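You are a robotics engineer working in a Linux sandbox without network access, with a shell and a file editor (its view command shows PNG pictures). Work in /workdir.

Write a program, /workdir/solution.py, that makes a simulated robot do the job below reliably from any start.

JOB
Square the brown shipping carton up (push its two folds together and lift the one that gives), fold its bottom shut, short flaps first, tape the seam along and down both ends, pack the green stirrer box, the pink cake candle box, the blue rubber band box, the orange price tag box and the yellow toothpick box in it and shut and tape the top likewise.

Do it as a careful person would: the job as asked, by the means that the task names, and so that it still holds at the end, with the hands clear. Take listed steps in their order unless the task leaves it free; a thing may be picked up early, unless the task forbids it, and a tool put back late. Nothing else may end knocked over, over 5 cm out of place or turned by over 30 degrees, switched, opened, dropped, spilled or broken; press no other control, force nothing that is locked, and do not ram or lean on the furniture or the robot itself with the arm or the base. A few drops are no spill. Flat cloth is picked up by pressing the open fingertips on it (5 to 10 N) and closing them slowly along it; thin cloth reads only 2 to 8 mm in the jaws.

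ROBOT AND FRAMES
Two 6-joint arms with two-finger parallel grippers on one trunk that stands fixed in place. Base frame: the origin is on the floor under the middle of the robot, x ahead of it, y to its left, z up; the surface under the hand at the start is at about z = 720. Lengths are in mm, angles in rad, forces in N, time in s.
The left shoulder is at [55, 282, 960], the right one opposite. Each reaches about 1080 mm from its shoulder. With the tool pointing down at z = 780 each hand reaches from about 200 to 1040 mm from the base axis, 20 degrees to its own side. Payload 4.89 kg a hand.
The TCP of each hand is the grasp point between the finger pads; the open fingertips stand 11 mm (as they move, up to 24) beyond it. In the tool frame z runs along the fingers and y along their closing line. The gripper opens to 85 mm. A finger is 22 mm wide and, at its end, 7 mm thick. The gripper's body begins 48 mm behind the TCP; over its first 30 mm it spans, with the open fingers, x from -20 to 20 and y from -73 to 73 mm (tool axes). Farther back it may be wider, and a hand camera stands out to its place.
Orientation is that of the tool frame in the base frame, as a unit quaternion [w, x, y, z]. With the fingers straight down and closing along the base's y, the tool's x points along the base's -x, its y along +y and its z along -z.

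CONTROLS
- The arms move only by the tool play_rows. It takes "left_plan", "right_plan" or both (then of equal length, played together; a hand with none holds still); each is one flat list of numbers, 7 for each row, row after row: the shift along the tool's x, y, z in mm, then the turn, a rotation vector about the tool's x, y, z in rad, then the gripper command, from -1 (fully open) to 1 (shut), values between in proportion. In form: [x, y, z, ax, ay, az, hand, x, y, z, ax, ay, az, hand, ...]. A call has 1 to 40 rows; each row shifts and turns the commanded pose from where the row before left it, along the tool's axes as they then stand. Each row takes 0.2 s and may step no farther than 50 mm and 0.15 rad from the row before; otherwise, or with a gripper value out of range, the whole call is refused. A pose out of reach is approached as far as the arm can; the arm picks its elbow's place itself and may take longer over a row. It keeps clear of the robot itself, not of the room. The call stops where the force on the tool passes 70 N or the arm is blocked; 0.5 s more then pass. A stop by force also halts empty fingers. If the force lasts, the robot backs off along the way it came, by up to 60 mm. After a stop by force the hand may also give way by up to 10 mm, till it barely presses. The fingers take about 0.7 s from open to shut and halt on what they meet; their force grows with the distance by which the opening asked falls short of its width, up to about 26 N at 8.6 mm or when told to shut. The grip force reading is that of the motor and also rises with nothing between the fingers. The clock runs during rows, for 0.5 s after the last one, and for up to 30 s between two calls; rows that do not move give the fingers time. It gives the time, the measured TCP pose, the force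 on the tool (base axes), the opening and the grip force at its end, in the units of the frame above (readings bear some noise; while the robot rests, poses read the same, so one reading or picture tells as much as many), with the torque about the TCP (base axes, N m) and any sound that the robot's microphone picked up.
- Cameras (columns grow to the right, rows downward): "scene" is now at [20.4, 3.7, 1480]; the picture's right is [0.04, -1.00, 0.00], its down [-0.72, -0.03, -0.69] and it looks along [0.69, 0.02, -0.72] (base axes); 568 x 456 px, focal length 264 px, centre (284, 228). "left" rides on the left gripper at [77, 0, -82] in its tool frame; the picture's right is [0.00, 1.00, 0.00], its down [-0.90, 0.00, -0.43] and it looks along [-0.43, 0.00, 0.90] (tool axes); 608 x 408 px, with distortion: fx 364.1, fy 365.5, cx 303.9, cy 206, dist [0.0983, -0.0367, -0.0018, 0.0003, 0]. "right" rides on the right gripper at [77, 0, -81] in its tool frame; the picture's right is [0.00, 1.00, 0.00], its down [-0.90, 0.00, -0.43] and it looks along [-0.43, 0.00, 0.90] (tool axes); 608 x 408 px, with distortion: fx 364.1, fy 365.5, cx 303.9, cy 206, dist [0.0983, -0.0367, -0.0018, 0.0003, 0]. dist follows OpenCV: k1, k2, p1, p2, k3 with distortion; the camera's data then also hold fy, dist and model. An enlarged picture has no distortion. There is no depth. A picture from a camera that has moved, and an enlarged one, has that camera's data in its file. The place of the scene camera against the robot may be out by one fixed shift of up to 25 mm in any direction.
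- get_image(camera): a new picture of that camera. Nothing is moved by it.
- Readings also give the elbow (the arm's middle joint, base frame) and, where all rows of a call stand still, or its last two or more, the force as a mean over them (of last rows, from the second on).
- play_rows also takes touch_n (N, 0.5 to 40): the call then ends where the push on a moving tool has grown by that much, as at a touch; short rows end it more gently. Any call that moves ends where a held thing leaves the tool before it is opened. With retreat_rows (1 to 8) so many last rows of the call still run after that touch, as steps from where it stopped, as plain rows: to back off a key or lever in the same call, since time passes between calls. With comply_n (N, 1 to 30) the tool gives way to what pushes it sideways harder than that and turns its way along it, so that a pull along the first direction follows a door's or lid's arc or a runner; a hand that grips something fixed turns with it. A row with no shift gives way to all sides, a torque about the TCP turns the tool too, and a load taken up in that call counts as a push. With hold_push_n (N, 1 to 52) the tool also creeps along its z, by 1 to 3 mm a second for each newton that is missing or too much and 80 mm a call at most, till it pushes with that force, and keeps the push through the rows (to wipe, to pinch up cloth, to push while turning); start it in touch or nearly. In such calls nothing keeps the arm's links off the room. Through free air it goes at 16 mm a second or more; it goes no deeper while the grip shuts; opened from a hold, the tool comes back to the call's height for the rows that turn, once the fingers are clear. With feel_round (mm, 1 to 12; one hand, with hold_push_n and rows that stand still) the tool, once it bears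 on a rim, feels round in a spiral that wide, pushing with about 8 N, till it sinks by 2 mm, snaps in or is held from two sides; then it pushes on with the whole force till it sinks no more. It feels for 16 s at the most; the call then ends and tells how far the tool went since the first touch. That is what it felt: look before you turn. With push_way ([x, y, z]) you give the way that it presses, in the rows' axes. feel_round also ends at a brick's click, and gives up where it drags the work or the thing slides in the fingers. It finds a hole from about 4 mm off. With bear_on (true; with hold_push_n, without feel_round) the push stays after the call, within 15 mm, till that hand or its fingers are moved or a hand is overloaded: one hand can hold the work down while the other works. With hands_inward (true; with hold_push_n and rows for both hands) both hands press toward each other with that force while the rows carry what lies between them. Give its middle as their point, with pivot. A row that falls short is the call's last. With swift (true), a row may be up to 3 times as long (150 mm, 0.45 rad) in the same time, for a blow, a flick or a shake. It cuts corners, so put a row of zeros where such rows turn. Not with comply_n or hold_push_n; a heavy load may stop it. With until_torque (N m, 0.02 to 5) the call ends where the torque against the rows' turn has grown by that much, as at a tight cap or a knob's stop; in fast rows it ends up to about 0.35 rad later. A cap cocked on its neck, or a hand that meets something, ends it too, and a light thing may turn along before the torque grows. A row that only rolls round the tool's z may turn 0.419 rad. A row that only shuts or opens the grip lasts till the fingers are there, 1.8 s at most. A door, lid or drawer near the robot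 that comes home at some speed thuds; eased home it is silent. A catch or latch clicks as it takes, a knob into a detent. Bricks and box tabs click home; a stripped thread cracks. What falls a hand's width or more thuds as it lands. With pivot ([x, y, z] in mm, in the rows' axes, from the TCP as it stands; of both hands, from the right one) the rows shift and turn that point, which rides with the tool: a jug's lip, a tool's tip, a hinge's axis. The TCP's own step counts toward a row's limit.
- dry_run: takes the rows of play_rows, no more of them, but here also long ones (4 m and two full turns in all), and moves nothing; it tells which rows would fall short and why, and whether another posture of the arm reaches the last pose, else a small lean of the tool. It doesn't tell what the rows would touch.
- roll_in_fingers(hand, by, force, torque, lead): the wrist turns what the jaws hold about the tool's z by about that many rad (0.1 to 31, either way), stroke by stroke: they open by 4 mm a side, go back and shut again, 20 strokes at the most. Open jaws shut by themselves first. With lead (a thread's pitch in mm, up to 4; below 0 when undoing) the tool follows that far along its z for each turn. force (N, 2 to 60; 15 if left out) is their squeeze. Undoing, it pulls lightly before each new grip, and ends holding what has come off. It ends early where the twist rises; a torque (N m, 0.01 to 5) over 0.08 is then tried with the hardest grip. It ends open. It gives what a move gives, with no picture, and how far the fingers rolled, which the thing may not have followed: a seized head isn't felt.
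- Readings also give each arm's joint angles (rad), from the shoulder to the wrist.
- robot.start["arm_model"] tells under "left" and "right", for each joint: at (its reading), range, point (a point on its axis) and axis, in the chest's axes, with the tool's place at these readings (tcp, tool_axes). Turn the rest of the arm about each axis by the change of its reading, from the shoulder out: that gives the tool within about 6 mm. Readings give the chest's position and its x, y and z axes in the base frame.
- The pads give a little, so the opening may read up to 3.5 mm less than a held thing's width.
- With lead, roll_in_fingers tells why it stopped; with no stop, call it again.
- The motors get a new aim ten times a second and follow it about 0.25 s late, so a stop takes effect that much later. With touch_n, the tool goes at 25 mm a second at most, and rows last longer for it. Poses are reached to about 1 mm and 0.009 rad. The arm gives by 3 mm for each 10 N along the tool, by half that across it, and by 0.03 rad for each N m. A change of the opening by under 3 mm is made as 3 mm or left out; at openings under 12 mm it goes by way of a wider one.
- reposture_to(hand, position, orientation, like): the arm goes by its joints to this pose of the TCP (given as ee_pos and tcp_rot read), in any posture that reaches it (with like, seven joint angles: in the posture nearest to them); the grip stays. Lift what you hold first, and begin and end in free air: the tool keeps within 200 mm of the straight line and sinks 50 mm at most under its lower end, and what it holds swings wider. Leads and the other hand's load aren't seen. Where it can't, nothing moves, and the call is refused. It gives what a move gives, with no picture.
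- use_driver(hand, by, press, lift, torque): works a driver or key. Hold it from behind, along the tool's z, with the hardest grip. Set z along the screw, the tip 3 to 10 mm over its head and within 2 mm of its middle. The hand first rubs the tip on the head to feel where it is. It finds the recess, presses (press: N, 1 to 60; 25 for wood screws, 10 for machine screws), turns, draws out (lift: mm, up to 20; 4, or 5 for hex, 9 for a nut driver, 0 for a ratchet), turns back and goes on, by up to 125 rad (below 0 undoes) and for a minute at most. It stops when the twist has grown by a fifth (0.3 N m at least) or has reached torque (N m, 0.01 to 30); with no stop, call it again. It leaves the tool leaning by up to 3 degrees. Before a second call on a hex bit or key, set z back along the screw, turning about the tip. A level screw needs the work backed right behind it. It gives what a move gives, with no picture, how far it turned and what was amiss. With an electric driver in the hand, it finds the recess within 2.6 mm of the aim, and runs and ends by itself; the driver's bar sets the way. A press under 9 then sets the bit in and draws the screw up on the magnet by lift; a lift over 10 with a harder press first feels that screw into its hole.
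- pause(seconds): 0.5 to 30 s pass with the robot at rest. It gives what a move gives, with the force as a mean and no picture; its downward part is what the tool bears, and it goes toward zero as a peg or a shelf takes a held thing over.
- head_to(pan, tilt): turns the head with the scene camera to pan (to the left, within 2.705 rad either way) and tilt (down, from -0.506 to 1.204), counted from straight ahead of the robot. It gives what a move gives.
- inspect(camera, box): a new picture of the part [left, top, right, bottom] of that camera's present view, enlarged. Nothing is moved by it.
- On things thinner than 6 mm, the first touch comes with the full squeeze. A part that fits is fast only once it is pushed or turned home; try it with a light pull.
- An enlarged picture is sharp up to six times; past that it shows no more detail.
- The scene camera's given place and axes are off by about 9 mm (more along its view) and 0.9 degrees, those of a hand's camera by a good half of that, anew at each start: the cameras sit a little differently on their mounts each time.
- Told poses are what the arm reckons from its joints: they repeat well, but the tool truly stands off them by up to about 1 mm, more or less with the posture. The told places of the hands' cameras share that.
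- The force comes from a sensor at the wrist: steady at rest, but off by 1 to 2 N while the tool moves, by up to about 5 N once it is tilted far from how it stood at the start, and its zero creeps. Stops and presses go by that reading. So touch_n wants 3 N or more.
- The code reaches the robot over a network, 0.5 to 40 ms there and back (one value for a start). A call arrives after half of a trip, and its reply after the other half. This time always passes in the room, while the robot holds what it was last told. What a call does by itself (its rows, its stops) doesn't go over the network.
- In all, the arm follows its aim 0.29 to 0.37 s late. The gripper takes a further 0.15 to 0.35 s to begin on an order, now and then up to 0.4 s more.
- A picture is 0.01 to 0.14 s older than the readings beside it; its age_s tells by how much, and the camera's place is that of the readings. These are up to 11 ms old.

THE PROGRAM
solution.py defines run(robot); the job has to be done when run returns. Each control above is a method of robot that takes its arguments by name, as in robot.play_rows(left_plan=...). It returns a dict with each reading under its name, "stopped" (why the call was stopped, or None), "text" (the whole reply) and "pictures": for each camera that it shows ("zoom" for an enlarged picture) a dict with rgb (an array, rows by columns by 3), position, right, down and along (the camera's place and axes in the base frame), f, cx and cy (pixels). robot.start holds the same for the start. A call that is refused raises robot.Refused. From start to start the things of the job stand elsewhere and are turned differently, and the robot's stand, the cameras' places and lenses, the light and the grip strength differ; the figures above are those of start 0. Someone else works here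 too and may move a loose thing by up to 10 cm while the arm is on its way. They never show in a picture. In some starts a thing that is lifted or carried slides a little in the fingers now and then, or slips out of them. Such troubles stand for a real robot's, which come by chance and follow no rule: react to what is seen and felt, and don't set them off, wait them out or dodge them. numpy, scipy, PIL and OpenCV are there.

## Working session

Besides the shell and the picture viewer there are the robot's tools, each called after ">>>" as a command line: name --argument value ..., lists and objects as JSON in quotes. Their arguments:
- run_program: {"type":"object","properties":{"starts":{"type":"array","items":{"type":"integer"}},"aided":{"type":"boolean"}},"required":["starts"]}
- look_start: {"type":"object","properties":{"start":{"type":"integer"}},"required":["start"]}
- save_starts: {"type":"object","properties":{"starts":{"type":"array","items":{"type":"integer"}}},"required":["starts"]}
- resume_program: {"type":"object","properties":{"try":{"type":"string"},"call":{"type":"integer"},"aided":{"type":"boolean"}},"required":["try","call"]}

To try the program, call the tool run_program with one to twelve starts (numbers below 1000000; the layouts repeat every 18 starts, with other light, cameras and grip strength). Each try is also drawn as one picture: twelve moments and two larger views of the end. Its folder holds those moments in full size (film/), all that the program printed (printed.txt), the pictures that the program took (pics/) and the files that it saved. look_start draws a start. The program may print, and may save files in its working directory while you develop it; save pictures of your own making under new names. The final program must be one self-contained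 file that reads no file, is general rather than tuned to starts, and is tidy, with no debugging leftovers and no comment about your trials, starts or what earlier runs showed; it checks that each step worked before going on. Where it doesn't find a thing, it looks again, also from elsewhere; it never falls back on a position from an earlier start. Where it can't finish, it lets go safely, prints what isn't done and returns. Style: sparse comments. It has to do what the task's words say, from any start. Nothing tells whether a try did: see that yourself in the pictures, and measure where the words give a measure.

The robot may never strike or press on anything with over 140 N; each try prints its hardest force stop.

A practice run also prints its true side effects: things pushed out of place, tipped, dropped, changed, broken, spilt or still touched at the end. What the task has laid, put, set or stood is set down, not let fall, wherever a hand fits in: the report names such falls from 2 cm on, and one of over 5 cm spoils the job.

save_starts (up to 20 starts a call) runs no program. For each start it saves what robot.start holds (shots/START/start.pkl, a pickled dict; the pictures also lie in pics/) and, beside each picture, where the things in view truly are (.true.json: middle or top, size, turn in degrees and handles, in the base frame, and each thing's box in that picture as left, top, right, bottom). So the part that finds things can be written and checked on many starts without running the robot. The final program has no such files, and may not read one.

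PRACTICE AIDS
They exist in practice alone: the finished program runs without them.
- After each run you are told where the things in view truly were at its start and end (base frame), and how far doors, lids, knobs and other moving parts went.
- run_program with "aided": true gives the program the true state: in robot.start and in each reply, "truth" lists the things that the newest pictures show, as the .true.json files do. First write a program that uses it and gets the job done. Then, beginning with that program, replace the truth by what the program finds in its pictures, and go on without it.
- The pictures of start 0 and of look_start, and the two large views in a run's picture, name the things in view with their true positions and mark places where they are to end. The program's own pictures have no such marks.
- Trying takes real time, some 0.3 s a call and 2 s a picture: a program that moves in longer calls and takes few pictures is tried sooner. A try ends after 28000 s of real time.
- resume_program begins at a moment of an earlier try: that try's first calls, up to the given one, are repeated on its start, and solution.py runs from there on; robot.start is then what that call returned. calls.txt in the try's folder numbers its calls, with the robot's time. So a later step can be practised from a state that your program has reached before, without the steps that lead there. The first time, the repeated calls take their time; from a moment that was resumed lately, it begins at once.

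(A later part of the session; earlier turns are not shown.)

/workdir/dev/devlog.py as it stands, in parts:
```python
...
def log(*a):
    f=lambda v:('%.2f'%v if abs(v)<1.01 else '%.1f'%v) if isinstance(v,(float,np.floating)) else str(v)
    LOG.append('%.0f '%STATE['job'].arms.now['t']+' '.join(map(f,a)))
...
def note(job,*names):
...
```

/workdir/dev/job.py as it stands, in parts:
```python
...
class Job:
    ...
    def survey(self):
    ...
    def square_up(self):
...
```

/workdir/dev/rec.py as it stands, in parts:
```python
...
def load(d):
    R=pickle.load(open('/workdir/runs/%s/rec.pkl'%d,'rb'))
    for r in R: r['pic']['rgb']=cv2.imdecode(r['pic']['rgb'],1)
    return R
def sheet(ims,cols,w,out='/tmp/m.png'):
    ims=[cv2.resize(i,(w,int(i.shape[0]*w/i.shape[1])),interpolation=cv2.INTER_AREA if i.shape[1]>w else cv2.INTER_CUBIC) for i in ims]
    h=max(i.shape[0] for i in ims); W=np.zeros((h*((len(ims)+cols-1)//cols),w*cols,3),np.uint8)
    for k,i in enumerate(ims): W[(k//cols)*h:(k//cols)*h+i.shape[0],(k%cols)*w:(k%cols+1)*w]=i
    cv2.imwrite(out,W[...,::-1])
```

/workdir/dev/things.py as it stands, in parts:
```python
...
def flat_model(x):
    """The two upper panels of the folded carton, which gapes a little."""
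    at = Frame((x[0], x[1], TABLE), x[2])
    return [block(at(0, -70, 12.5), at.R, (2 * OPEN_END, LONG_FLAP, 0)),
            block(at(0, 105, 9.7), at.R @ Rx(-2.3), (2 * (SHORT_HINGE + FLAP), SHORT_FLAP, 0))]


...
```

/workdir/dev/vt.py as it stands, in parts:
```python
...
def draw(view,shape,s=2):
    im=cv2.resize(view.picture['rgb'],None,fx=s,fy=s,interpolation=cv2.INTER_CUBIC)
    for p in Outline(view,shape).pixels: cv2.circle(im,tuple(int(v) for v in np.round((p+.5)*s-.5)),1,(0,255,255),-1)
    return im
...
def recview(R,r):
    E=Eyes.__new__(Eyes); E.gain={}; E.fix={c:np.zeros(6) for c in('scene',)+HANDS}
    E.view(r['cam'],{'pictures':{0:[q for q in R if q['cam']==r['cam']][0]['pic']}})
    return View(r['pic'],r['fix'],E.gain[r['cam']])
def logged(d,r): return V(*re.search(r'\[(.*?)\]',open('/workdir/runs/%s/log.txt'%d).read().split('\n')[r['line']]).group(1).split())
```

```bash
cd /workdir; cat dev/sight.py dev/things.py; cat dev/pic.py dev/vt.py dev/devlog.py dev/build.py dev/x4.py
```

```text
# ---------------------------------------------------------------- pictures

class View:
    """A picture, its camera, the correction (mm, mrad) of that camera's mount, and its white balance."""

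    def __init__(self, picture, fix, gain=1.):
        self.picture, self.fix = picture, fix
        self.rgb = rgb = np.float32(picture['rgb'] / 255 * gain)
        self.lab, self.hsv = cv2.cvtColor(rgb, cv2.COLOR_RGB2Lab), cv2.cvtColor(rgb, cv2.COLOR_RGB2HSV)
        self.warmth = np.log((rgb[..., 0] + 0.015) / (rgb[..., 2] + 0.015))
        self.size = V(*rgb.shape[1::-1])
        self.focal, self.centre = V(picture['f'], picture.get('fy', picture['f'])), V(picture['cx'], picture['cy']) - 0.5
        self.lens = V(*picture['dist']) if picture.get('dist') is not None else np.zeros(5)
        self.told = np.array([picture[k] for k in ('right', 'down', 'along')], float).T

    @property
    def eye(self):
        return self.picture['position'] + self.told @ self.fix[:3]

    @property
    def axes(self):
        return self.told @ Rotation.from_rotvec(self.fix[3:] / 1000).as_matrix()

    def project(self, points):
        x, y, z = np.moveaxis((points - self.eye) @ self.axes, -1, 0)
        x, y = x / np.maximum(z, 1), y / np.maximum(z, 1)
        k1, k2, p1, p2, k3 = self.lens
        r2 = np.minimum(x * x + y * y, 1.5)
        k = 1 + r2 * (k1 + r2 * (k2 + r2 * k3))
        bent = x * k + 2 * p1 * x * y + p2 * (r2 + 2 * x * x), y * k + p1 * (r2 + 2 * y * y) + 2 * p2 * x * y
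        return np.stack(bent, -1) * self.focal + self.centre

    def rays(self, pixels):
        flat = cv2.undistortPoints(((pixels - self.centre) / self.focal).reshape(-1, 1, 2), np.eye(3), self.lens)[:, 0]
        return np.c_[flat, np.ones(len(flat))] @ self.axes.T

    def back(self, pixels, level, axis=2):
        rays = self.rays(pixels)
        return self.eye + rays * ((level - self.eye[axis]) / rays[:, axis])[:, None]

    def inside(self, pixels, margin=2):
        return np.all((pixels > margin) & (pixels < self.size - 1 - margin), -1)

    def scale(self, point):
        """Pixels to the millimetre."""
        return self.focal[0] / ((point - self.eye) @ self.axes[:, 2])

    def mask(self, colour, glare=0.):
        hue, spread, saturation, value = COLOURS[colour]
        h, s, v = np.moveaxis(self.hsv, -1, 0)
        return np.uint8((abs(wrap(h - hue, 360)) < spread) & (s > saturation * (1 - glare)) & (v > value))

    def sample(self, image, pixels):
        grid = np.float32(pixels).reshape(len(pixels), -1, 2)
        return cv2.remap(image, grid, None, cv2.INTER_LINEAR).reshape(pixels.shape[:-1] + image.shape[2:])

    def share(self, mask, points):
        return self.sample(np.float32(mask), self.project(points)[None]).mean()

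    def blobs(self, colour, z, least):
        """Pixels of each patch of this colour that covers at least so many square millimetres at height z."""
        mask = cv2.morphologyEx(self.mask(colour), cv2.MORPH_OPEN, np.ones((2, 2), np.uint8))
        _, labels, stats, middles = cv2.connectedComponentsWithStats(cv2.dilate(mask, np.ones((5, 5), np.uint8)))
        found = []
        for i in np.argsort(-stats[:, 4]):
            if i and stats[i, 4] > 40 and self.rays(middles[i])[0, 2] < -0.1:
                pixels = np.argwhere((labels == i) & (mask > 0))[:, ::-1] - 0.5
                if len(pixels) > least * self.scale(self.back(middles[i], z)[0]) ** 2:
                    found.append(pixels)
        return found


# A shape is a list of blocks, each (middle, axes, half size).

def block(middle, axes, size):
    return middle, axes, V(*size) / 2


def corners(shape):
    signs = np.array(np.meshgrid(*[(-1, 1)] * 3)).reshape(3, -1).T
    return np.vstack([middle + (signs * half) @ axes.T for middle, axes, half in shape])


def hidden(points, eye, shape):
    covered = np.zeros(len(points), bool)
    for middle, axes, half in shape:
        start, way = np.linalg.solve(axes, (points - middle).T).T, np.linalg.solve(axes, (eye - points).T).T
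        ends = (V(-1, 1)[:, None, None] * np.maximum(half - 0.3, 0) - start) / (way + 1e-9)
        covered |= np.maximum(ends.min(0).max(1), 0) < ends.max(0).min(1)
    return covered


class Outline:
    """Points on the edges of a shape as one view shows them."""
    shows = any

    def __init__(self, view, shape, spacing=5.):
        self.view, rows = view, []
        for i, (middle, axes, half) in enumerate(shape):
            eye = np.linalg.solve(axes, view.eye - middle)
            for k in np.flatnonzero(half > 10):
                a, b = (k + 1) % 3, (k + 2) % 3
                for sa, sb in ((1, 1), (1, -1), (-1, 1), (-1, -1)):
                    facing = [s * eye[j] > half[j] for s, j in ((sa, a), (sb, b)) if half.all() or not half[j]]
                    if self.shows(facing):
                        t = np.linspace(-1, 1, int(2 * half[k] / spacing) + 2)[1:-1]
                        row = np.zeros((len(t), 5))
                        row[:, k], row[:, a], row[:, b], row[:, 3], row[:, 4] = t, sa, sb, i, k
                        rows.append(row)
        rows = np.vstack(rows)
        self.local, self.block = rows[:, :3], rows[:, 3].astype(int)
        points = self.points(shape)
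        self.pixels = view.project(points)
        along = view.project(points + np.array([s[1].T for s in shape])[self.block, rows[:, 4].astype(int)]) - self.pixels
        self.across = along[:, ::-1] * V(1, -1) / (np.linalg.norm(along, axis=1, keepdims=True) + 1e-9)
        self.across[np.sum((self.pixels - view.project(shape[0][0])) * self.across, 1) < 0] *= -1
        self.scale = view.scale(shape[0][0])
        self.keep(view.inside(self.pixels) & ~hidden(points, view.eye, shape))

    def keep(self, which):
        self.local, self.block = self.local[which], self.block[which]
        self.pixels, self.across = self.pixels[which], self.across[which]

    def points(self, shape):
        middles, axes, halves = (np.array(part)[self.block] for part in zip(*shape))
        return middles + np.einsum('nij,nj->ni', axes, self.local * halves)

    def steps(self, pixels, reach):
        """How sharply the colour changes across the edges, at half pixels to either side of these places."""
        offsets = np.arange(-reach - 1, reach + 1.1, 0.5)
        grid = pixels[:, None, None] + offsets[:, None, None] * self.across[:, None, None]
        grid = grid + V(-2, -1, 0, 1, 2)[:, None] * (self.across[:, ::-1] * V(1, -1))[:, None, None]
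        return offsets[2:-2], self.contrast(grid)

    def contrast(self, grid):
        colour = self.view.sample(self.view.lab, grid).mean(2)
        return np.linalg.norm(colour[:, 4:] - colour[:, :-4], axis=2)

    def snap(self, reach):
        """Moves the points onto the picture's edges within reach (mm) and drops those that find none."""
        self.asked = len(self.pixels)
        if not self.asked:
            return self
        reach = max(1.5, round(reach * self.scale))
        offsets, steps = self.steps(self.pixels, reach + 1)
        peaks = (steps[:, 1:-1] >= steps[:, :-2]) & (steps[:, 1:-1] > steps[:, 2:])
        worth = peaks * np.minimum(steps[:, 1:-1], 25) * np.exp(-0.5 * (offsets[1:-1] / reach) ** 2)
        best, n = worth.argmax(1) + 1, np.arange(len(steps))
        before, at, after = steps[n, best - 1], steps[n, best], steps[n, best + 1]
        shift = offsets[best] + 0.25 * (after - before) / np.maximum(2 * at - before - after, 1e-3)
        self.pixels = self.pixels + shift[:, None] * self.across
        self.keep(worth.max(1) > 3)
        return self

    def misses(self, shape):
        return np.sum((self.view.project(self.points(shape)) - self.pixels) * self.across, 1)

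    def found(self, shape, within=1.2):
        return np.sum(abs(self.misses(shape)) < max(1, within * self.scale))


class Silhouette(Outline):
    """The outer edges of a wooden block: lit or shaded, it is warmer in colour than the table."""

    def shows(self, facing):
        return sum(facing) == 1

    def contrast(self, grid):
        warmth = np.clip(self.view.sample(self.view.warmth, grid).mean(2), 0, 0.35)
        return 100 * np.maximum(warmth[:, :-4] - warmth[:, 4:] - 0.05, 0)


def search(model, x, views, span, turn, step=3.):
    """Tries the model (x, y, yaw, ...) on a grid of places and turns; returns where its edges show best."""
    x, best = V(*x), (-1, x)
    shifts = np.array(np.meshgrid(*[np.arange(-s, s + 0.1, step) for s in np.broadcast_to(span, 2)])).reshape(2, -1).T
    maps = []
    for view in views:
        soft = cv2.GaussianBlur(view.lab, (0, 0), max(0.8, 0.4 * step * view.scale(model(x)[0][0])))
        du, dv = cv2.Sobel(soft, -1, 1, 0), cv2.Sobel(soft, -1, 0, 1)
        sharp = np.array([np.linalg.norm(du * cos(t) + dv * sin(t), axis=2) for t in range(0, 180, 15)])
        maps.append(np.tanh(sharp / 20) - np.tanh(np.roll(sharp, 6, 0) / 20) / 2)
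    for yaw in np.linspace(-turn, turn, int(turn / 1.5) * 2 + 1):
        trial = x + np.r_[0, 0, yaw, np.zeros(len(x) - 3)]
        shape, score = model(trial), np.zeros(len(shifts))
        for view, sharp in zip(views, maps):
            line = Outline(view, shape, 10.)
            way = np.int32(np.round(np.degrees(np.arctan2(*line.across.T[::-1])) / 15)) % 12
            pixels = view.project(line.points(shape) + np.c_[shifts, np.zeros(len(shifts))][:, None])
            u, v = np.moveaxis(np.int32(np.clip(pixels + 0.5, 0, view.size - 1)), -1, 0)
            score += (sharp[way, v, u] * view.inside(pixels)).sum(1)
        trial[:2] += shifts[score.argmax()]
        best = max(best, (score.max(), trial), key=lambda b: b[0])
    return best[1]


def solve(misses, x, prior, spread):
    residual = lambda p: np.r_[misses(prior + p * spread), p]
    return prior + spread * least_squares(residual, (x - prior) / spread, loss='soft_l1', f_scale=0.5, max_nfev=25).x


def fit(model, x, spread, views, reaches=(4, 3, 2, 1.5), within=2.):
    """Draws the model onto the pictures' edges; returns its figures and the share of its edges that were found."""
    prior = x = V(*x)
    for reach in reaches:
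        lines = [Outline(view, model(x)).snap(reach) for view in views]
        misses = lambda p: np.concatenate([line.misses(shape) for shape in [model(p)] for line in lines])
        x = solve(misses, x, prior, V(*spread))
    return x, sum(line.found(model(x), within) for line in lines) / max(20, sum(line.asked for line in lines))


# ---------------------------------------------------------------- the things of the job

TABLE, TABLE_GREY = 720., V(0.27, 0.28, 0.29)

# The carton: half length and width to the middle of the card, which is 2 * SKIN thick.
HALF_X, HALF_Y, SKIN, FLAP = 106.75, 71.75, 1.75, 70.
SHORT_HINGE, LONG_HINGE = 47., 51.  # from the middle of the walls
OPEN_END, SHUT_END, END_WALL = LONG_HINGE + FLAP, LONG_HINGE + SKIN, HALF_X + SKIN
SHORT_FLAP, LONG_FLAP = 134., 204.

GOODS = {'green': (118, 45, 30), 'pink': (100, 50, 26), 'blue': (75, 52, 34),
         'orange': (82, 40, 28), 'yellow': (75, 42, 30)}
BOARDS, BOARD_TOP = {'left': (330, 150), 'right': (180, 110)}, TABLE + 12

# The gun's frame: x along the handle toward the roller, z up as it lies.
HANDLE, HUB, ROLLER, ROLLER_R = V(-86, -18, 0), V(37.5, 11.5, 27), V(141.5, -49, 0), 12.
GUN_MIDDLE, HANDLE_GAP = TABLE + 29, 22.
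GUN_GRIP, GUN_AXES = V(-50, -18, 2), Ry(-45) @ DOWN

# hue, its spread, least saturation, least value
COLOURS = {'wood': (35, 13, 0.2, 0.35), 'rim': (30, 16, 0.35, 0.12), 'tape': (32, 9, 0.6, 0.12), 'red': (2, 12, 0.55, 0.22),
           'green': (128, 38, 0.19, 0.12), 'pink': (338, 24, 0.17, 0.2), 'blue': (221, 12, 0.3, 0.14),
           'orange': (24, 7.5, 0.54, 0.25), 'yellow': (50, 11, 0.6, 0.18)}


class Frame:
    def __init__(self, origin, yaw, pitch=0., roll=0.):
        self.o, self.yaw, self.pitch, self.R = V(*origin), yaw, pitch, Rz(yaw) @ Ry(pitch) @ Rx(roll)

    def __call__(self, x, y, z=0.):
        return self.o + self.R @ V(x, y, z)

    def local(self, point):
        return (point - self.o) @ self.R

    def near(self, other, distance, turn):
        return np.linalg.norm((self.o - other.o)[:2]) < distance and abs(wrap(self.yaw - other.yaw)) < turn


# A model makes a shape of its figures, which begin with x, y and yaw.

def board_model(hand):
    return lambda x: [block(V(x[0], x[1], (TABLE + BOARD_TOP) / 2), Rz(x[2]), (*BOARDS[hand], BOARD_TOP - TABLE))]


def flat_model(x):
    """The two upper panels of the folded carton, which gapes a little."""
    at = Frame((x[0], x[1], TABLE), x[2])
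    return [block(at(0, -70, 12.5), at.R, (2 * OPEN_END, LONG_FLAP, 0)),
            block(at(0, 105, 9.7), at.R @ Rx(-2.3), (2 * (SHORT_HINGE + FLAP), SHORT_FLAP, 0))]


def lying_model(far_end):
    """The carton on an end wall, open toward the robot. Further figure: its skew."""
    def model(x):
        axes = Rz(x[2]) @ np.array([[1, 0, 0], [0, 1, sin(x[3])], [0, 0, cos(x[3])]])
        middle = V(x[0], x[1], TABLE + END_WALL) + axes @ V((far_end - OPEN_END + 2) / 2, 0, 0)
        return [block(middle, axes, (far_end + OPEN_END - 2, 2 * (HALF_Y + SKIN), 2 * END_WALL))]
    return model


def standing_model(lower_end):
    """Further figures: its skew and, unless it is shut, the inward angles of the left and the right flap."""
    def model(x):
        o, R = V(x[0], x[1], TABLE + lower_end), Rz(x[2]) @ np.array([[1, -sin(x[3]), 0], [0, cos(x[3]), 0], [0, 0, 1]])
        low, high, width = 4 - lower_end, SHORT_HINGE + SKIN, 2 * (HALF_Y + SKIN)
        shape = [block(o + UP * (low + high) / 2, R, (2 * END_WALL, width, high - low))]
        for s, angle in zip((1, -1), x[4:]):
            flap = R @ Rx(s * angle)
            shape += [block(o + R @ V(0, s * HALF_Y, LONG_HINGE) + flap[:, 2] * FLAP / 2, flap, (LONG_FLAP, 2 * SKIN, FLAP)),
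                      block(o + R @ V(s * HALF_X, 0, SHORT_HINGE + FLAP / 2), R, (2 * SKIN, SHORT_FLAP, FLAP))]
        return shape if len(x) > 4 else shape + [block(o + UP * LONG_HINGE, R, (LONG_FLAP, width, 2 * SKIN))]
    return model


def goods_model(size):
    """Further figures: z, pitch and roll."""
    return lambda x: [block(V(x[0], x[1], x[3]), Rz(x[2]) @ Ry(x[4]) @ Rx(x[5]), size)]
exec(open('/workdir/dev/vt.py').read())
from PIL import Image
def P(d,n):
    f=glob.glob('/workdir/runs/%s/pics/%03d_*.png'%(d,n))[0]
    j=json.load(open(f[:-4]+'.json')); j=j.get('camera',j)
    j['rgb']=np.array(Image.open(f).convert('RGB'))
    for k in ('position','right','down','along'): j[k]=np.array(j[k])
    return j
# offline vision harness
import sys,pickle,time,json,glob
exec(''.join(open('/workdir/dev/%s.py'%f).read() for f in ('core','sight','things','eyes','job')))
exec(open('/workdir/dev/rec.py').read())
np.set_printoptions(precision=1,suppress=True,linewidth=200)
def log(*a): print('   ',*[('%.2f'%v if isinstance(v,(float,np.floating)) else v) for v in a])
def draw(view,shape,s=2):
    im=cv2.resize(view.picture['rgb'],None,fx=s,fy=s,interpolation=cv2.INTER_CUBIC)
    for p in Outline(view,shape).pixels: cv2.circle(im,tuple(int(v) for v in np.round((p+.5)*s-.5)),1,(0,255,255),-1)
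    return im
def crop(view,im,shape,m=25,s=2):
    uv=view.project(corners(shape))*s; a=np.maximum(uv.min(0)-m,0).astype(int); b=(uv.max(0)+m).astype(int)
    return im[a[1]:b[1],a[0]:b[0]]
def tr(r,n): return [t for t in r['truth'] if n in t['name']]
E0=Eyes.__new__(Eyes)
import re
def recview(R,r):
    E=Eyes.__new__(Eyes); E.gain={}; E.fix={c:np.zeros(6) for c in('scene',)+HANDS}
    E.view(r['cam'],{'pictures':{0:[q for q in R if q['cam']==r['cam']][0]['pic']}})
    return View(r['pic'],r['fix'],E.gain[r['cam']])
def logged(d,r): return V(*re.search(r'\[(.*?)\]',open('/workdir/runs/%s/log.txt'%d).read().split('\n')[r['line']]).group(1).split())


np.set_printoptions(precision=1, suppress=True, linewidth=200)
import sys, pickle, traceback
REC=[]; LOG=[]; STATE={}
def log(*a):
    f=lambda v:('%.2f'%v if abs(v)<1.01 else '%.1f'%v) if isinstance(v,(float,np.floating)) else str(v)
    LOG.append('%.0f '%STATE['job'].arms.now['t']+' '.join(map(f,a)))
def things(r):
    T=r.get('truth',[]); return T['things'] if isinstance(T,dict) else T
def note(job,*names):
    if not STATE.get('aided'): return ''
    job.eyes.scene([block(V(720,-70,820),np.eye(3),(300,420,240))],0)
    T={t['name'].replace('brown shipping ',''):t for t in REC[-1]['truth']}; s=[]
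    if 'carton' in T and 'carton back wall' in T: s.append('w %s y%.0f'%(((V(*T['carton']['centre'])+T['carton back wall']['centre'])/2).round().astype(int),wrap(T['carton']['yaw'])))
    for k,t in T.items():
        if 'now' in t and (abs(t['now'])>4) and k not in('carton right wall','carton left wall'): s.append('%s %.0f'%(''.join(w[0] for w in k.split()[1:]),t['now']))
        if any(n in k for n in names): s.append('%s %s y%.0f t%s'%(k[:6],[int(v) for v in t['centre']],t['yaw'],t['tilt']))
    return '| '+'; '.join(s)
class Spy:
    def __init__(s,robot): s.robot=robot
    def __getattr__(s,k):
        f=getattr(s.robot,k)
        if k not in('get_image','inspect'): return f
        def g(**kw):
            r=f(**kw); p=dict(next(iter(r['pictures'].values()))); p['rgb']=cv2.imencode('.png',p['rgb'])[1]
            fr=sys._getframe(1); names=[]
            while fr and len(names)<4: names.append(fr.f_code.co_name); fr=fr.f_back
            j=STATE.get('job'); STATE['aided']='truth' in r and NOTES
            REC.append(dict(tag='<'.join(n for n in names[1:] if n[0]!='<'),cam=kw['camera'],pic=p,truth=things(r),t=j.arms.now['t'] if j else 0,line=len(LOG),
                poses={h:j.arms.pose(h) for h in HANDS} if j else None,fix=j.eyes.fix[kw['camera']].copy() if j else None))
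            return r
        return g
_init=Job.__init__
def init(s,robot): _init(s,robot); STATE['job']=s
Job.__init__=init
_let=Job.let_go
def let(s): LOG.append(traceback.format_exc()[-700:]); note(s); _let(s)
Job.let_go=let
_run=run
def run(robot):
    try: MAIN(Spy(robot))
    except Exception: LOG.append(traceback.format_exc()); print(LOG[-1][-400:])
    open('log.txt','w').write('\n'.join(LOG)+'\n'); pickle.dump(REC,open('rec.pkl','wb'))
MAIN=_run; NOTES=True
# build.py dev [extra.py] | final
import sys,re
src=''.join(open('/workdir/dev/%s.py'%f).read() for f in ('core','sight','things','eyes','job'))
if sys.argv[1]=='dev': src+=''.join(open(f).read() for f in ['/workdir/dev/devlog.py']+sys.argv[2:])
else: src=re.sub(r'^ *log\(.*\n','',src,flags=re.M)
compile(src,'solution.py','exec'); open('/workdir/solution.py','w').write(src); print(len(src.splitlines()),'lines')

def MAIN(robot):
    job=Job(robot); job.survey(); job.lay_out()
    a=job.arms; grip = lambda f, z: tip_at(f(0, 0, z), f.R @ DOWN, OPEN)
    for turn in (5,-5):
        flat=job.see_flat(); a.move(right=grip(flat,26)); a.move(right=grip(flat,2),step=5,touch=4)
        z = a.aim['right'][0][2] - reach(OPEN) - TABLE - 5
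        end=Frame(flat.o+V(0,9,0),turn)
        a.move(right=[grip(flat,z),grip(Frame(flat.o+V(20,14,0),turn),z),grip(end,z)],step=14,turn=0.04); a.move(right=grip(end,70))
        log('perturbed'); job.lay_out()
```

```bash
cd /workdir; ls runs/040_start1445 runs/040_start1445/pics runs/040_start1527/pics; cat runs/040_start1527/calls.txt | cut -c1-260 | head -60
```

```text
runs/040_start1445:
calls.txt
film
film.png
pics
printed.txt
solution.py

runs/040_start1445/pics:
000_left.json
000_left.png
000_right.json
000_right.png
000_scene.json
000_scene.png
003_scene.json
003_scene.png
005_zoom.json
005_zoom.png
006_zoom.json
006_zoom.png
007_zoom.json
007_zoom.png
011_left.json
011_left.png
012_right.json
012_right.png
015_left.json
015_left.png
016_right.json
016_right.png
020_left.json
020_left.png
021_right.json
021_right.png
022_zoom.json
022_zoom.png
024_zoom.json
024_zoom.png
026_zoom.json
026_zoom.png
027_zoom.json
027_zoom.png
032_zoom.json
032_zoom.png
033_zoom.json
033_zoom.png
036_zoom.json
036_zoom.png
037_zoom.json
037_zoom.png
040_zoom.json
040_zoom.png
041_zoom.json
041_zoom.png
044_zoom.json
044_zoom.png
045_zoom.json
045_zoom.png
048_zoom.json
048_zoom.png
049_zoom.json
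049_zoom.png
052_zoom.json
052_zoom.png
053_zoom.json
053_zoom.png
062_zoom.json
062_zoom.png
063_zoom.json
063_zoom.png
065_zoom.json
065_zoom.png
066_zoom.json
066_zoom.png
070_zoom.json
070_zoom.png
071_zoom.json
071_zoom.png
075_zoom.json
075_zoom.png
076_zoom.json
076_zoom.png
079_zoom.json
079_zoom.png
080_zoom.json
080_zoom.png
085_zoom.json
085_zoom.png
086_zoom.json
086_zoom.png

runs/040_start1527/pics:
000_left.json
000_left.png
000_right.json
000_right.png
000_scene.json
000_scene.png
003_scene.json
003_scene.png
005_zoom.json
005_zoom.png
006_zoom.json
006_zoom.png
007_zoom.json
007_zoom.png
011_left.json
011_left.png
012_right.json
012_right.png
015_left.json
015_left.png
016_right.json
016_right.png
020_left.json
020_left.png
021_right.json
021_right.png
022_zoom.json
022_zoom.png
023_zoom.json
023_zoom.png
026_zoom.json
026_zoom.png
027_zoom.json
027_zoom.png
032_zoom.json
032_zoom.png
033_zoom.json
033_zoom.png
035_zoom.json
035_zoom.png
036_zoom.json
036_zoom.png
041_zoom.json
041_zoom.png
042_zoom.json
042_zoom.png
045_zoom.json
045_zoom.png
046_zoom.json
046_zoom.png
1 1.1 s head_to
2 2.1 s pause
3 2.1 s get_image
4 3.9 s play_rows
5 3.9 s inspect
6 4.3 s inspect
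7 4.3 s inspect
8 6.3 s play_rows
9 7.3 s pause
10 7.3 s get_image
11 7.4 s get_image
12 9.4 s play_rows
13 10.4 s pause
14 10.4 s get_image
15 10.4 s get_image
16 13.4 s play_rows
17 14.4 s pause
18 14.4 s get_image
19 14.5 s get_image
20 17.6 s inspect
21 17.9 s inspect
22 21.9 s play_rows
23 21.9 s inspect
24 22.0 s inspect
25 24.0 s play_rows
26 26.8 s play_rows
27 27.8 s play_rows
28 27.8 s inspect
29 27.9 s inspect
30 29.4 s play_rows
31 29.4 s inspect
32 29.6 s inspect
33 31.6 s play_rows
34 33.1 s play_rows
35 34.1 s play_rows
36 34.1 s inspect
37 34.4 s inspect
38 38.3 s play_rows
39 38.3 s inspect
40 38.5 s inspect
41 40.2 s play_rows
42 41.0 s play_rows
43 43.0 s play_rows
44 44.8 s play_rows
45 46.8 s play_rows
46 49.8 s play_rows
47 52.8 s play_rows
48 55.0 s play_rows
49 56.6 s play_rows
50 58.2 s play_rows
```

```bash
cd /workdir; cat > dev/x6.py <<'E'

def MAIN(robot):
    job=Job(robot); job.survey(); job.square_up(); log('done',job.box.o,note(job))
E
python3 dev/build.py dev dev/x6.py; cat runs/040_start1445/calls.txt | sed -n 20,95p | tr '\n' ';'
```

```text
1528 lines
20 19.1 s inspect;21 19.3 s inspect;22 23.4 s play_rows;23 23.4 s inspect;24 23.6 s inspect;25 25.6 s play_rows;26 28.5 s play_rows;27 29.6 s play_rows;28 29.6 s inspect;29 29.8 s inspect;30 31.4 s play_rows;31 31.4 s inspect;32 31.6 s inspect;33 33.4 s play_rows;34 35.1 s play_rows;35 35.1 s inspect;36 35.4 s inspect;37 39.0 s play_rows;38 39.0 s inspect;39 39.2 s inspect;40 42.0 s play_rows;41 43.8 s play_rows;42 43.8 s inspect;43 44.0 s inspect;44 47.5 s play_rows;45 47.5 s inspect;46 47.8 s inspect;47 57.0 s play_rows;48 65.7 s play_rows;49 69.7 s play_rows;50 71.4 s play_rows;51 72.5 s play_rows;52 72.5 s inspect;53 72.7 s inspect;54 74.0 s play_rows;55 74.0 s inspect;56 74.2 s inspect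;57 75.9 s play_rows;58 77.6 s play_rows;59 77.6 s inspect;60 77.8 s inspect;61 80.0 s play_rows;62 81.5 s play_rows;63 82.6 s play_rows;64 82.6 s inspect;65 82.8 s inspect;66 84.3 s play_rows;67 84.3 s inspect;68 84.5 s inspect;69 86.6 s play_rows;70 88.1 s play_rows;71 89.2 s play_rows;72 89.2 s inspect;73 89.4 s inspect;74 92.3 s play_rows;75 93.4 s play_rows;
```

View /workdir/runs/040_start1527/film.png

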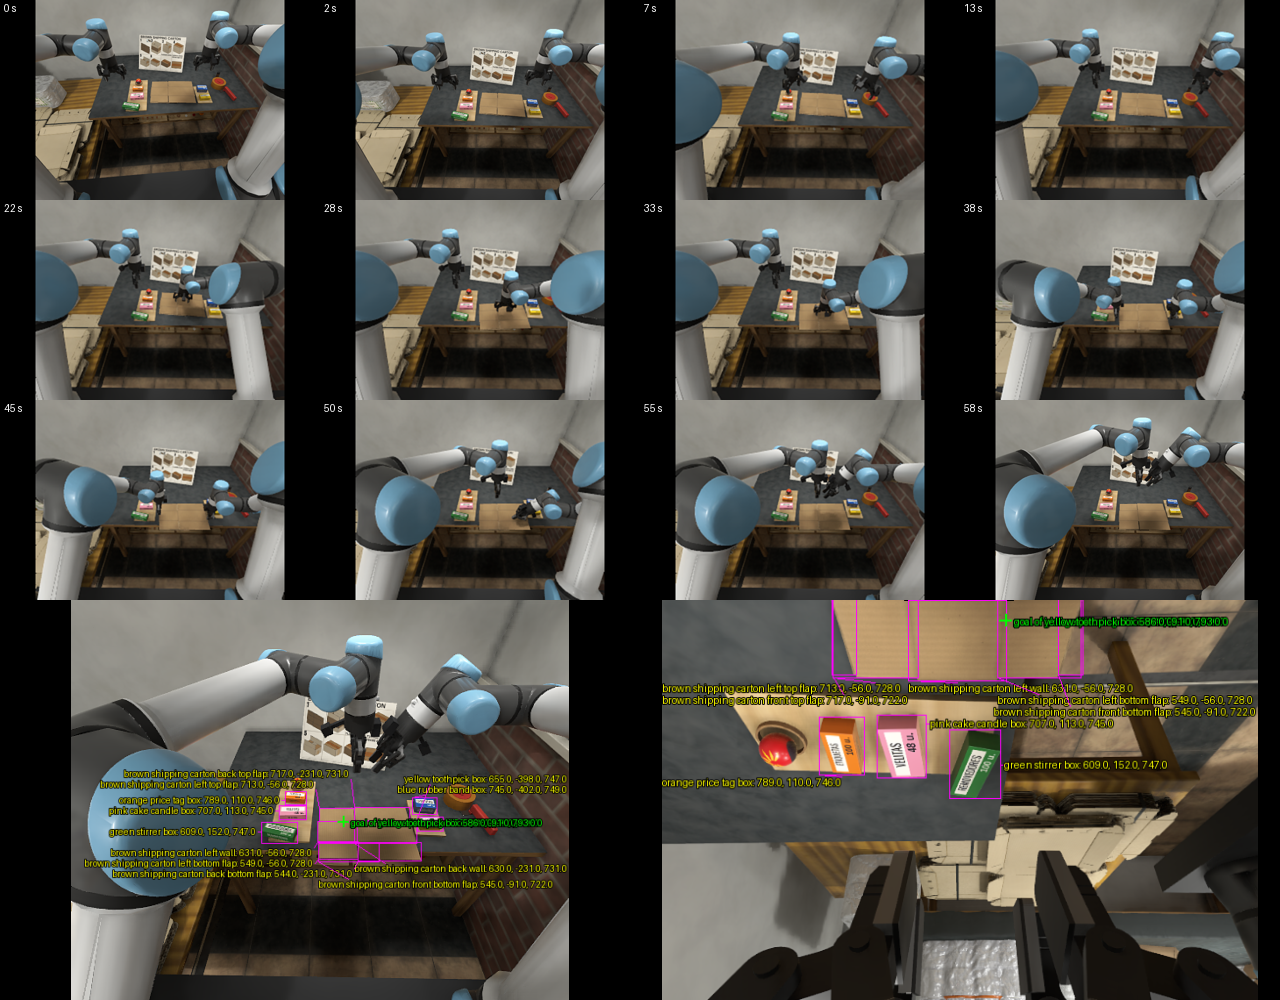

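>>> run_program --starts '[1445,1527]' --aided true

```text
start 1445: the program ran to its end; ended at 97 s after 80 calls; force stops 0; side effects: none; picture: runs/041_start1445/film.png
truly, at the start (base frame, mm): brown shipping carton middle [754.0, 24.0, 722.0], turned -88.0 degrees; green stirrer box middle [675.0, 222.0, 747.0], turned -92.0 degrees; brown shipping carton inside top [710.0, 22.0, 793.0], turned -88.0 degrees; pink cake candle box middle [760.0, 222.0, 745.0], turned -86.0 degrees; blue rubber band box middle [753.0, -305.0, 749.0], turned -96.0 degrees; orange price tag box middle [842.0, 222.0, 746.0], turned -93.0 degrees; yellow toothpick box middle [663.0, -301.0, 747.0], turned -90.0 degrees; brown shipping carton back bottom flap middle [672.0, -119.0, 731.0], turned to 0.0 degrees (shut 90.0, open 0.0); short goods board middle [711.0, -303.0, 726.0], turned -93.0 degrees; brown shipping carton back wall middle [759.0, -116.0, 731.0], turned to 178.0 degrees (shut 90.0, open 0.0); brown shipping carton front bottom flap middle [668.0, 21.0, 722.0], turned to 0.0 degrees (shut 90.0, open 0.0); long goods board middle [800.0, 222.0, 730.0], turned -90.0 degrees; brown shipping carton left bottom flap middle [671.0, 56.0, 728.0], turned to 0.0 degrees (shut 90.0, open 0.0); brown shipping carton back top flap middle [845.0, -113.0, 731.0], turned to 0.0 degrees (shut 90.0, open 0.0); brown shipping carton left wall middle [753.0, 59.0, 728.0], turned to 2.0 degrees (shut 90.0, open 0.0); rubber ball middle [925.0, 222.0, 754.0], turned -90.0 degrees
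truly, at the end (base frame, mm): brown shipping carton middle [693.0, 6.0, 722.0], turned -90.0 degrees; green stirrer box middle [675.0, 222.0, 747.0], turned -92.0 degrees; brown shipping carton inside top [648.0, 6.0, 793.0], turned -90.0 degrees; pink cake candle box middle [760.0, 222.0, 745.0], turned -86.0 degrees; blue rubber band box middle [753.0, -305.0, 749.0], turned -96.0 degrees; orange price tag box middle [842.0, 222.0, 746.0], turned -93.0 degrees; yellow toothpick box middle [663.0, -301.0, 747.0], turned -90.0 degrees; short goods board middle [711.0, -303.0, 726.0], turned -93.0 degrees
truly, parts that move: brown shipping carton back bottom flap turns from 90 (shut) to 0 (open) degrees: 0 at the start, 0 to 0.4 on the way, 0.4 at the end; brown shipping carton back wall turns from 90 (shut) to 0 (open) degrees: 178 at the start, 178 to 178 on the way, 178 at the end; brown shipping carton front bottom flap turns from 90 (shut) to 0 (open) degrees: 0 at the start, 0 to 0.2 on the way, 0.1 at the end; brown shipping carton left bottom flap turns from 90 (shut) to 0 (open) degrees: 0 at the start, 0 to 0.3 on the way, 0.3 at the end; brown shipping carton back top flap turns from 90 (shut) to 0 (open) degrees: 0 at the start, 0 to 0 on the way, 0 at the end; brown shipping carton left wall turns from 90 (shut) to 0 (open) degrees: 2 at the start, 2 to 2 on the way, 2 at the end; brown shipping carton right bottom flap turns from 90 (shut) to 0 (open) degrees: -0 at the start, -0 to -0 on the way, -0 at the end; brown shipping carton left top flap turns from 90 (shut) to 0 (open) degrees: 0 at the start, 0 to 0 on the way, 0 at the end
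", line 1528, in MAIN
    job=Job(robot); job.survey(); job.square_up(); log('done',job.box.o,note(job))
                                  ~~~~~~~~~~~~~^^
  File "solution.py", line 866, in square_up
    flat = self.lay_out()
  File "solution.py", line 862, in lay_out
    raise Trouble('the flat carton could not be slid into place')
<run_path>.Trouble: the flat carton could not be slid into place

start 1527: the program ran to its end; ended at 87 s after 76 calls; force stops 0; side effects: none; picture: runs/041_start1527/film.png
truly, at the start (base frame, mm): brown shipping carton middle [762.0, -97.0, 722.0], turned -96.0 degrees; green stirrer box middle [609.0, 152.0, 747.0], turned -104.0 degrees; brown shipping carton inside top [718.0, -93.0, 793.0], turned -96.0 degrees; pink cake candle box middle [707.0, 113.0, 745.0], turned -88.0 degrees; blue rubber band box middle [745.0, -402.0, 749.0], turned -95.0 degrees; orange price tag box middle [789.0, 110.0, 746.0], turned -95.0 degrees; yellow toothpick box middle [655.0, -398.0, 747.0], turned -89.0 degrees; short goods board middle [703.0, -401.0, 726.0], turned -92.0 degrees; brown shipping carton right bottom flap middle [663.0, -263.0, 724.0], turned to -0.0 degrees (shut 90.0, open 0.0); brown shipping carton back bottom flap middle [662.0, -228.0, 731.0], turned to 0.0 degrees (shut 90.0, open 0.0); brown shipping carton back wall middle [748.0, -237.0, 731.0], turned to 178.0 degrees (shut 90.0, open 0.0); long goods board middle [747.0, 112.0, 730.0], turned -92.0 degrees; brown shipping carton back top flap middle [834.0, -245.0, 731.0], turned to 0.0 degrees (shut 90.0, open 0.0); red tape gun middle [760.0, -573.0, 749.0], turned 10.0 degrees; rubber ball middle [872.0, 107.0, 754.0], turned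 -92.0 degrees; brown shipping carton front bottom flap middle [677.0, -89.0, 722.0], turned to 0.0 degrees (shut 90.0, open 0.0)
truly, at the end (base frame, mm): brown shipping carton middle [632.0, -61.0, 828.0], turned -90.0 degrees; green stirrer box middle [609.0, 152.0, 747.0], turned -104.0 degrees; brown shipping carton inside top [587.0, -132.0, 832.0], turned -90.0 degrees; pink cake candle box middle [707.0, 113.0, 745.0], turned -88.0 degrees; blue rubber band box middle [745.0, -402.0, 749.0], turned -95.0 degrees; orange price tag box middle [789.0, 110.0, 746.0], turned -95.0 degrees; yellow toothpick box middle [655.0, -398.0, 747.0], turned -89.0 degrees; brown shipping carton back wall middle [631.0, -205.0, 829.0], turned to 93.2 degrees (shut 90.0, open 0.0); brown shipping carton back top flap middle [718.0, -205.0, 829.0], turned to -0.0 degrees (shut 90.0, open 0.0); brown shipping carton back bottom flap middle [545.0, -204.0, 829.0], turned to -0.0 degrees (shut 90.0, open 0.0); brown shipping carton left wall middle [632.0, -127.0, 935.0], turned to 86.8 degrees (shut 90.0, open 0.0); brown shipping carton left top flap middle [714.0, -128.0, 935.0], turned to 0.0 degrees (shut 90.0, open 0.0); brown shipping carton left bottom flap middle [549.0, -126.0, 935.0], turned to 0.0 degrees (shut 90.0, open 0.0); brown shipping carton front top flap middle [719.0, -62.0, 828.0], turned to 0.1 degrees (shut 90.0, open 0.0); brown shipping carton front bottom flap middle [546.0, -60.0, 828.0], turned to 0.1 degrees (shut 90.0, open 0.0); short goods board middle [703.0, -401.0, 726.0], turned -92.0 degrees
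truly, parts that move: brown shipping carton right bottom flap turns from 90 (shut) to 0 (open) degrees: -0 at the start, -0 to 0.1 on the way, 0.1 at the end; brown shipping carton back bottom flap turns from 90 (shut) to 0 (open) degrees: 0 at the start, 0 to 0 on the way, -0 at the end; brown shipping carton back wall turns from 90 (shut) to 0 (open) degrees: 178 at the start, 45.1 to 178 on the way, 93.2 at the end; brown shipping carton back top flap turns from 90 (shut) to 0 (open) degrees: 0 at the start, 0 to 0 on the way, -0 at the end; brown shipping carton front bottom flap turns from 90 (shut) to 0 (open) degrees: 0 at the start, 0 to 0.1 on the way, 0.1 at the end; brown shipping carton left bottom flap turns from 90 (shut) to 0 (open) degrees: 0 at the start, 0 to 0 on the way, 0 at the end; brown shipping carton left wall turns from 90 (shut) to 0 (open) degrees: 2 at the start, 2 to 134.9 on the way, 86.8 at the end; brown shipping carton right wall turns from 90 (shut) to 0 (open) degrees: 2 at the start, 2 to 134.9 on the way, 86.8 at the end
```

```bash
cd /workdir; cut -c1-200 runs/041_start1445/log.txt | head -40; echo; cut -c1-200 runs/041_start1527/log.txt; grep -h -E "^[0-9]+ (floor|push|opened|alone)" runs/037_*/log.txt | cut -c1-100 | head -72
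```

```text
4 rough {'left': array([812., 236.,   0.]), 'right': array([ 724., -296.,   -3.])}
15 calibrated [ 799.7  222.4    0.   712.  -302.7   -2.8   12.     7.4    6.8   -7.1   -0.2   -3.2    1.6   -3.7   -1.    -1.7   -7.   -10.7   -6.2    2.1   -1.8    4.4   -2.2    9.1] [66.3 96.6 99.6 
15 survey 598.0 -50.2 (array([ 807.9, -472.3,  749. ]), np.float64(8.273976710368089))
15 flat [755.9 -45.2   1.8] 0.82
24 flat [755.7 -45.2   1.9] 0.72
30 flat [611.2 -64.1   0.4] 0.51
34 flat [642.4 -62.4   1.5] 0.81
38 flat [611.4 -64.6   0.1] 0.53
42 flat [610.7 -63.    1.3] 0.54
46 flat [669.5 -60.9   0.8] 0.73
48 flat [611.4 -62.3   0.1] 0.52
52 flat [669.8 -61.    0.9] 0.83
77 flat [611.8 -63.   -0.1] 0.61
78 flat [611.5 -62.9  -0.1] 0.59
83 flat [665.1 -62.4   0.2] 0.68
85 flat [611.5 -62.6   0. ] 0.54
89 flat [611.5 -62.7   0. ] 0.55
94 flat [611.4 -63.3   0.2] 0.49
97 flat [692.  -63.2   0.1] 0.82
Traceback (most recent call last):
  File "solution.py", line 1522, in run
    try: MAIN(Spy(robot))
         ~~~~^^^^^^^^^^^^
  File "solution.py", line 1528, in MAIN
    job=Job(robot); job.survey(); job.square_up(); log('done',job.box.o,note(job))
                                  ~~~~~~~~~~~~~^^
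  File "solution.py", line 866, in square_up
    flat = self.lay_out()
  File "solution.py", line 862, in lay_out
    raise Trouble('the flat carton could not be slid into place')
<run_path>.Trouble: the flat carton could not be slid into place


4 rough {'left': array([704., 104.,  -3.]), 'right': array([ 656., -404.,   -3.])}
16 calibrated [ 745.8  112.    -2.   703.7 -400.6   -2.6    8.7   -1.2    9.3   27.8  -16.9   -9.5   -4.     1.3   -7.6    2.7   -5.7   -6.4   -5.8    2.8   -6.2   11.     0.7    4.8] [85.4 82.2 64.  
16 survey 546.0 -118.0 (array([ 758.2, -571.8,  749. ]), np.float64(8.332946081456157))
16 flat [ 754.5 -166.8   -5.6] 0.82
26 flat [ 754.1 -166.8   -5.6] 0.72
32 flat [ 633.5 -162.5   -0.7] 0.68
34 flat [ 633.5 -162.5   -0.7] 0.67
38 flat [ 629.  -161.5   -0.2] 0.66
43 flat [ 629.3 -161.6   -0.1] 0.80
45 floor 0.29
48 push [ 0.1 28.6  4.5] [ -1.8 -30.5   0.5]
50 opened 12.0 [ 1.5 26.8  2.7] [ -1.2 -26.3   0.3] | w [ 632 -162  747] y-90; bw 167
52 opened 40.0 [0.1 4.7 0.4] [-0.1 -4.5 -0.3] | w [ 630 -144  794] y-90; bw 137
55 opened 100.0 [-1.3  1.3  4.9] [ 2.9  0.5 -2.1] | w [ 630 -162  834] y-90; bw 75
58 alone [0.2 0.7 5.2] | w [ 630 -162  827] y89; bw 81
61 top 0.59 [-0.3  0.3  0.1] [ 0.3 -0.1  7.2] | w [ 630 -162  827] y-90; bw 81
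62 right alone [0.5 0.  6.8] | w [ 630 -162  827] y-90; bw 81
63 over 103.8 0.89 [-0.9 -0.6  7.2] 
64 over 107.6 1.2 [-1.7 -0.9  6.1] 
65 over 111.3 1.5 [-1.6 -1.7  7.3] 
66 over 115.1 1.8 [-1.4 -1.5  5.7] 
66 over 118.9 2.0 [-1.8 -1.4  5.2] 
67 over 122.7 2.1 [ 0.7 -0.6  2.3] 
68 over 126.4 1.4 [ 0.2 -1.7  3.4] | w [ 632 -204  808] y-90; bw 53
69 over 130.2 0.88 [-0.3 -0.5  2.4] | w [ 632 -210  803] y-90; bw 49
70 over 134.0 0.18 [ 0.4 -0.1  1.8] | w [ 632 -214  798] y-90; bw 45
81 back [ 3.8 -0.2  5.1] | w [ 632 -134  828] y-90; bw 93
86 rest | w [ 632 -133  828] y-90; bw 93
86 carton [ 631.4 -136.    -1.2    2.5] 0.82
86 done [ 631.4 -136.   828.5] | w [ 632 -133  828] y-90; bw 93
50 floor 0.19
53 push [-0.5 29.6  5. ] [ -1.5 -31.7   2.6]
55 opened 12.0 [ 0.6 30.2  2.9] [ -0.7 -28.2   0.9] 
57 opened 40.0 [-0.3  5.   1.2] [ 0.4 -4.1  0.7] 
60 opened 100.0 [-0.4  1.   5.5] [ 1.9 -0.6 -0.2] 
64 alone [0.  1.5 5.7] 
42 floor 0.59
46 push [ 1.4 26.   1.5] [ -1.1 -27.8   2.4]
48 opened 12.0 [ 0.7 24.5  3.3] [ -0.6 -24.9   0. ] 
50 opened 40.0 [-0.3  3.5  1.1] [-0.2 -3.4  0.8] 
53 opened 100.0 [-0.2  0.2  5.8] [-1.3  1.2 -0.6] 
56 alone [-0.4 -0.2  6.4] 
44 floor 0.29
47 push [-0.4 27.2  1.8] [ -1.9 -27.4   2.4]
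49 opened 12.0 [ 1.4 26.   3. ] [ -0.5 -26.1   0.4] 
51 opened 40.0 [-0.6  3.8  0.8] [-0.1 -3.5 -0.1] 
54 opened 100.0 [-0.5 -0.2  5.1] [-0.4  0.6 -3.6] 
57 alone [-0.3  0.   6.3] 
38 floor 0.59
42 push [ 2.  28.3  4.8] [ -2.7 -30.4   2.6]
44 opened 12.0 [ 2.4 26.3  3.1] [ -1.4 -25.7  -0.4] 
46 opened 40.0 [0.4 4.8 1.6] [ 0.1 -4.8 -0.2] 
49 opened 100.0 [ 0.  -0.2  6.5] [ 0.8 -0.4 -1.8] 
52 alone [ 0.3 -0.4  6.6] 
48 floor 0.39
51 push [ 2.1 27.   2.6] [ -3.5 -29.1   4. ]
53 opened 12.0 [ 1.9 27.5  2. ] [ -2.1 -26.4   0.3] 
55 opened 40.0 [0.2 4.7 1.3] [-0.7 -5.1  0.6] 
58 opened 100.0 [-1.5  0.8  5.3] [-0.3 -1.3 -1.5] 
61 alone [-0.8  1.1  5.3] 
70 floor 0.39
74 push [-0.7 28.3  3. ] [ -0.6 -29.3   0.9]
76 opened 12.0 [ 1.  29.7  1.7] [ -0.9 -28.3   0.2] 
78 opened 40.0 [0.1 5.  1.9] [-0.6 -4.4  0.3] 
81 opened 100.0 [0.1 0.3 5.2] [ 1.8 -0.3 -1.3] 
84 alone [0.9 0.2 5.3] 
36 floor -0.01
39 push [ 1.  29.3  4.8] [ -1.3 -32.4   0.7]
41 opened 12.0 [ 0.7 28.8  3.1] [ -1.4 -29.7   0.2] 
43 opened 40.0 [0.5 4.9 1.7] [ 0.1 -6.1  0.3] 
46 opened 100.0 [ 0.2 -0.3  6. ] [-0.5  0.9 -0.7] 
49 alone [ 0.7 -0.1  6.5] 
44 floor 0.79
48 push [ 1.3 28.7  3.4] [ -2.  -32.8   3. ]
50 opened 12.0 [ 1.7 28.3  3.8] [ -1.1 -28.8   0.5] 
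52 opened 40.0 [0.2 4.  1.7] [-0.5 -5.7 -0.2] 
55 opened 100.0 [-0.1  0.6  6.1] [ 1.1 -0.7 -2.5] 
58 alone [-0.2  0.3  6. ] 
45 floor 0.09
48 push [ 1.8 29.7  1.9] [ -2.4 -30.8   3.8]
50 opened 12.0 [ 2.2 27.2  3.3] [ -0.9 -25.9  -0.1] 
52 opened 40.0 [0.6 4.4 0.9] [-0.6 -4.  -0.3] 
55 opened 100.0 [-0.4  0.3  5.4] [-1.9 -0.8 -0.7] 
58 alone [ 0.1 -0.1  6.2] 
45 floor 0.09
48 push [ 0.8 27.2  1.9] [ -1.6 -29.1   2.4]
50 opened 12.0 [ 1.1 24.7  3.4] [ -0.4 -26.    0.5] 
52 opened 40.0 [-0.3  3.7  1.6] [ 0.3 -4.  -0.4] 
55 opened 100.0 [-1.  -0.2  5.1] [ 1.1 -0.8 -1.4] 
58 alone [-0.5 -0.2  5. ] 
35 floor 0.99
38 push [ 0.5 25.5  1.4] [ -1.3 -26.3   0.6]
40 opened 12.0 [ 1.  26.2  1.2] [ -1.3 -25.9  -0.3] 
42 opened 40.0 [0.3 4.1 0.4] [-0.3 -3.7 -0.1] 
45 opened 100.0 [ 1.  -0.4  5.1] [ 0.9  0.  -2.7] 
48 alone [0.3 0.  5.6] 
55 floor 0.09
58 push [-1.  29.1  4.1] [ -1.  -31.3   0.6]
60 opened 12.0 [ 0.6 27.2  4.2] [ -0.6 -28.1   0.5] 
62 opened 40.0 [0.6 5.3 2.6] [ 0.4 -6.7  0.3] 
65 opened 100.0 [0.3 0.3 5.4] [ 1.4 -1.3 -0.5] 
68 alone [-0.6 -0.3  5.7] 
```

```bash
cd /workdir; cat dev/rec.py; cat > /tmp/a.py <<'E'
exec(open('/workdir/dev/pic.py').read())
d='041_start1445'; R=load(d)
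ims=[]
for i,r in enumerate(R):
    if r['tag'].startswith('scene<flat'):
        v=recview(R,r); x=logged(d,r)
        c=[t for t in r['truth'] if t['name']=='brown shipping carton']
        print(i,r['t'],x,c and c[0]['centre'])
        ims.append(draw(v,flat_model(x),1))
sheet([ims[k] for k in (2,4,5,9,12,13)])
E
python3 /tmp/a.py
```

```text
import pickle,cv2,numpy as np
def load(d):
    R=pickle.load(open('/workdir/runs/%s/rec.pkl'%d,'rb'))
    for r in R: r['pic']['rgb']=cv2.imdecode(r['pic']['rgb'],1)
    return R
def sheet(ims,cols,w,out='/tmp/m.png'):
    ims=[cv2.resize(i,(w,int(i.shape[0]*w/i.shape[1])),interpolation=cv2.INTER_AREA if i.shape[1]>w else cv2.INTER_CUBIC) for i in ims]
    h=max(i.shape[0] for i in ims); W=np.zeros((h*((len(ims)+cols-1)//cols),w*cols,3),np.uint8)
    for k,i in enumerate(ims): W[(k//cols)*h:(k//cols)*h+i.shape[0],(k%cols)*w:(k%cols+1)*w]=i
    cv2.imwrite(out,W[...,::-1])Traceback (most recent call last):
  File "/tmp/a.py", line 10, in <module>
    sheet([ims[k] for k in (2,4,5,9,12,13)])
           ~~~^^^
IndexError: list index out of range
```

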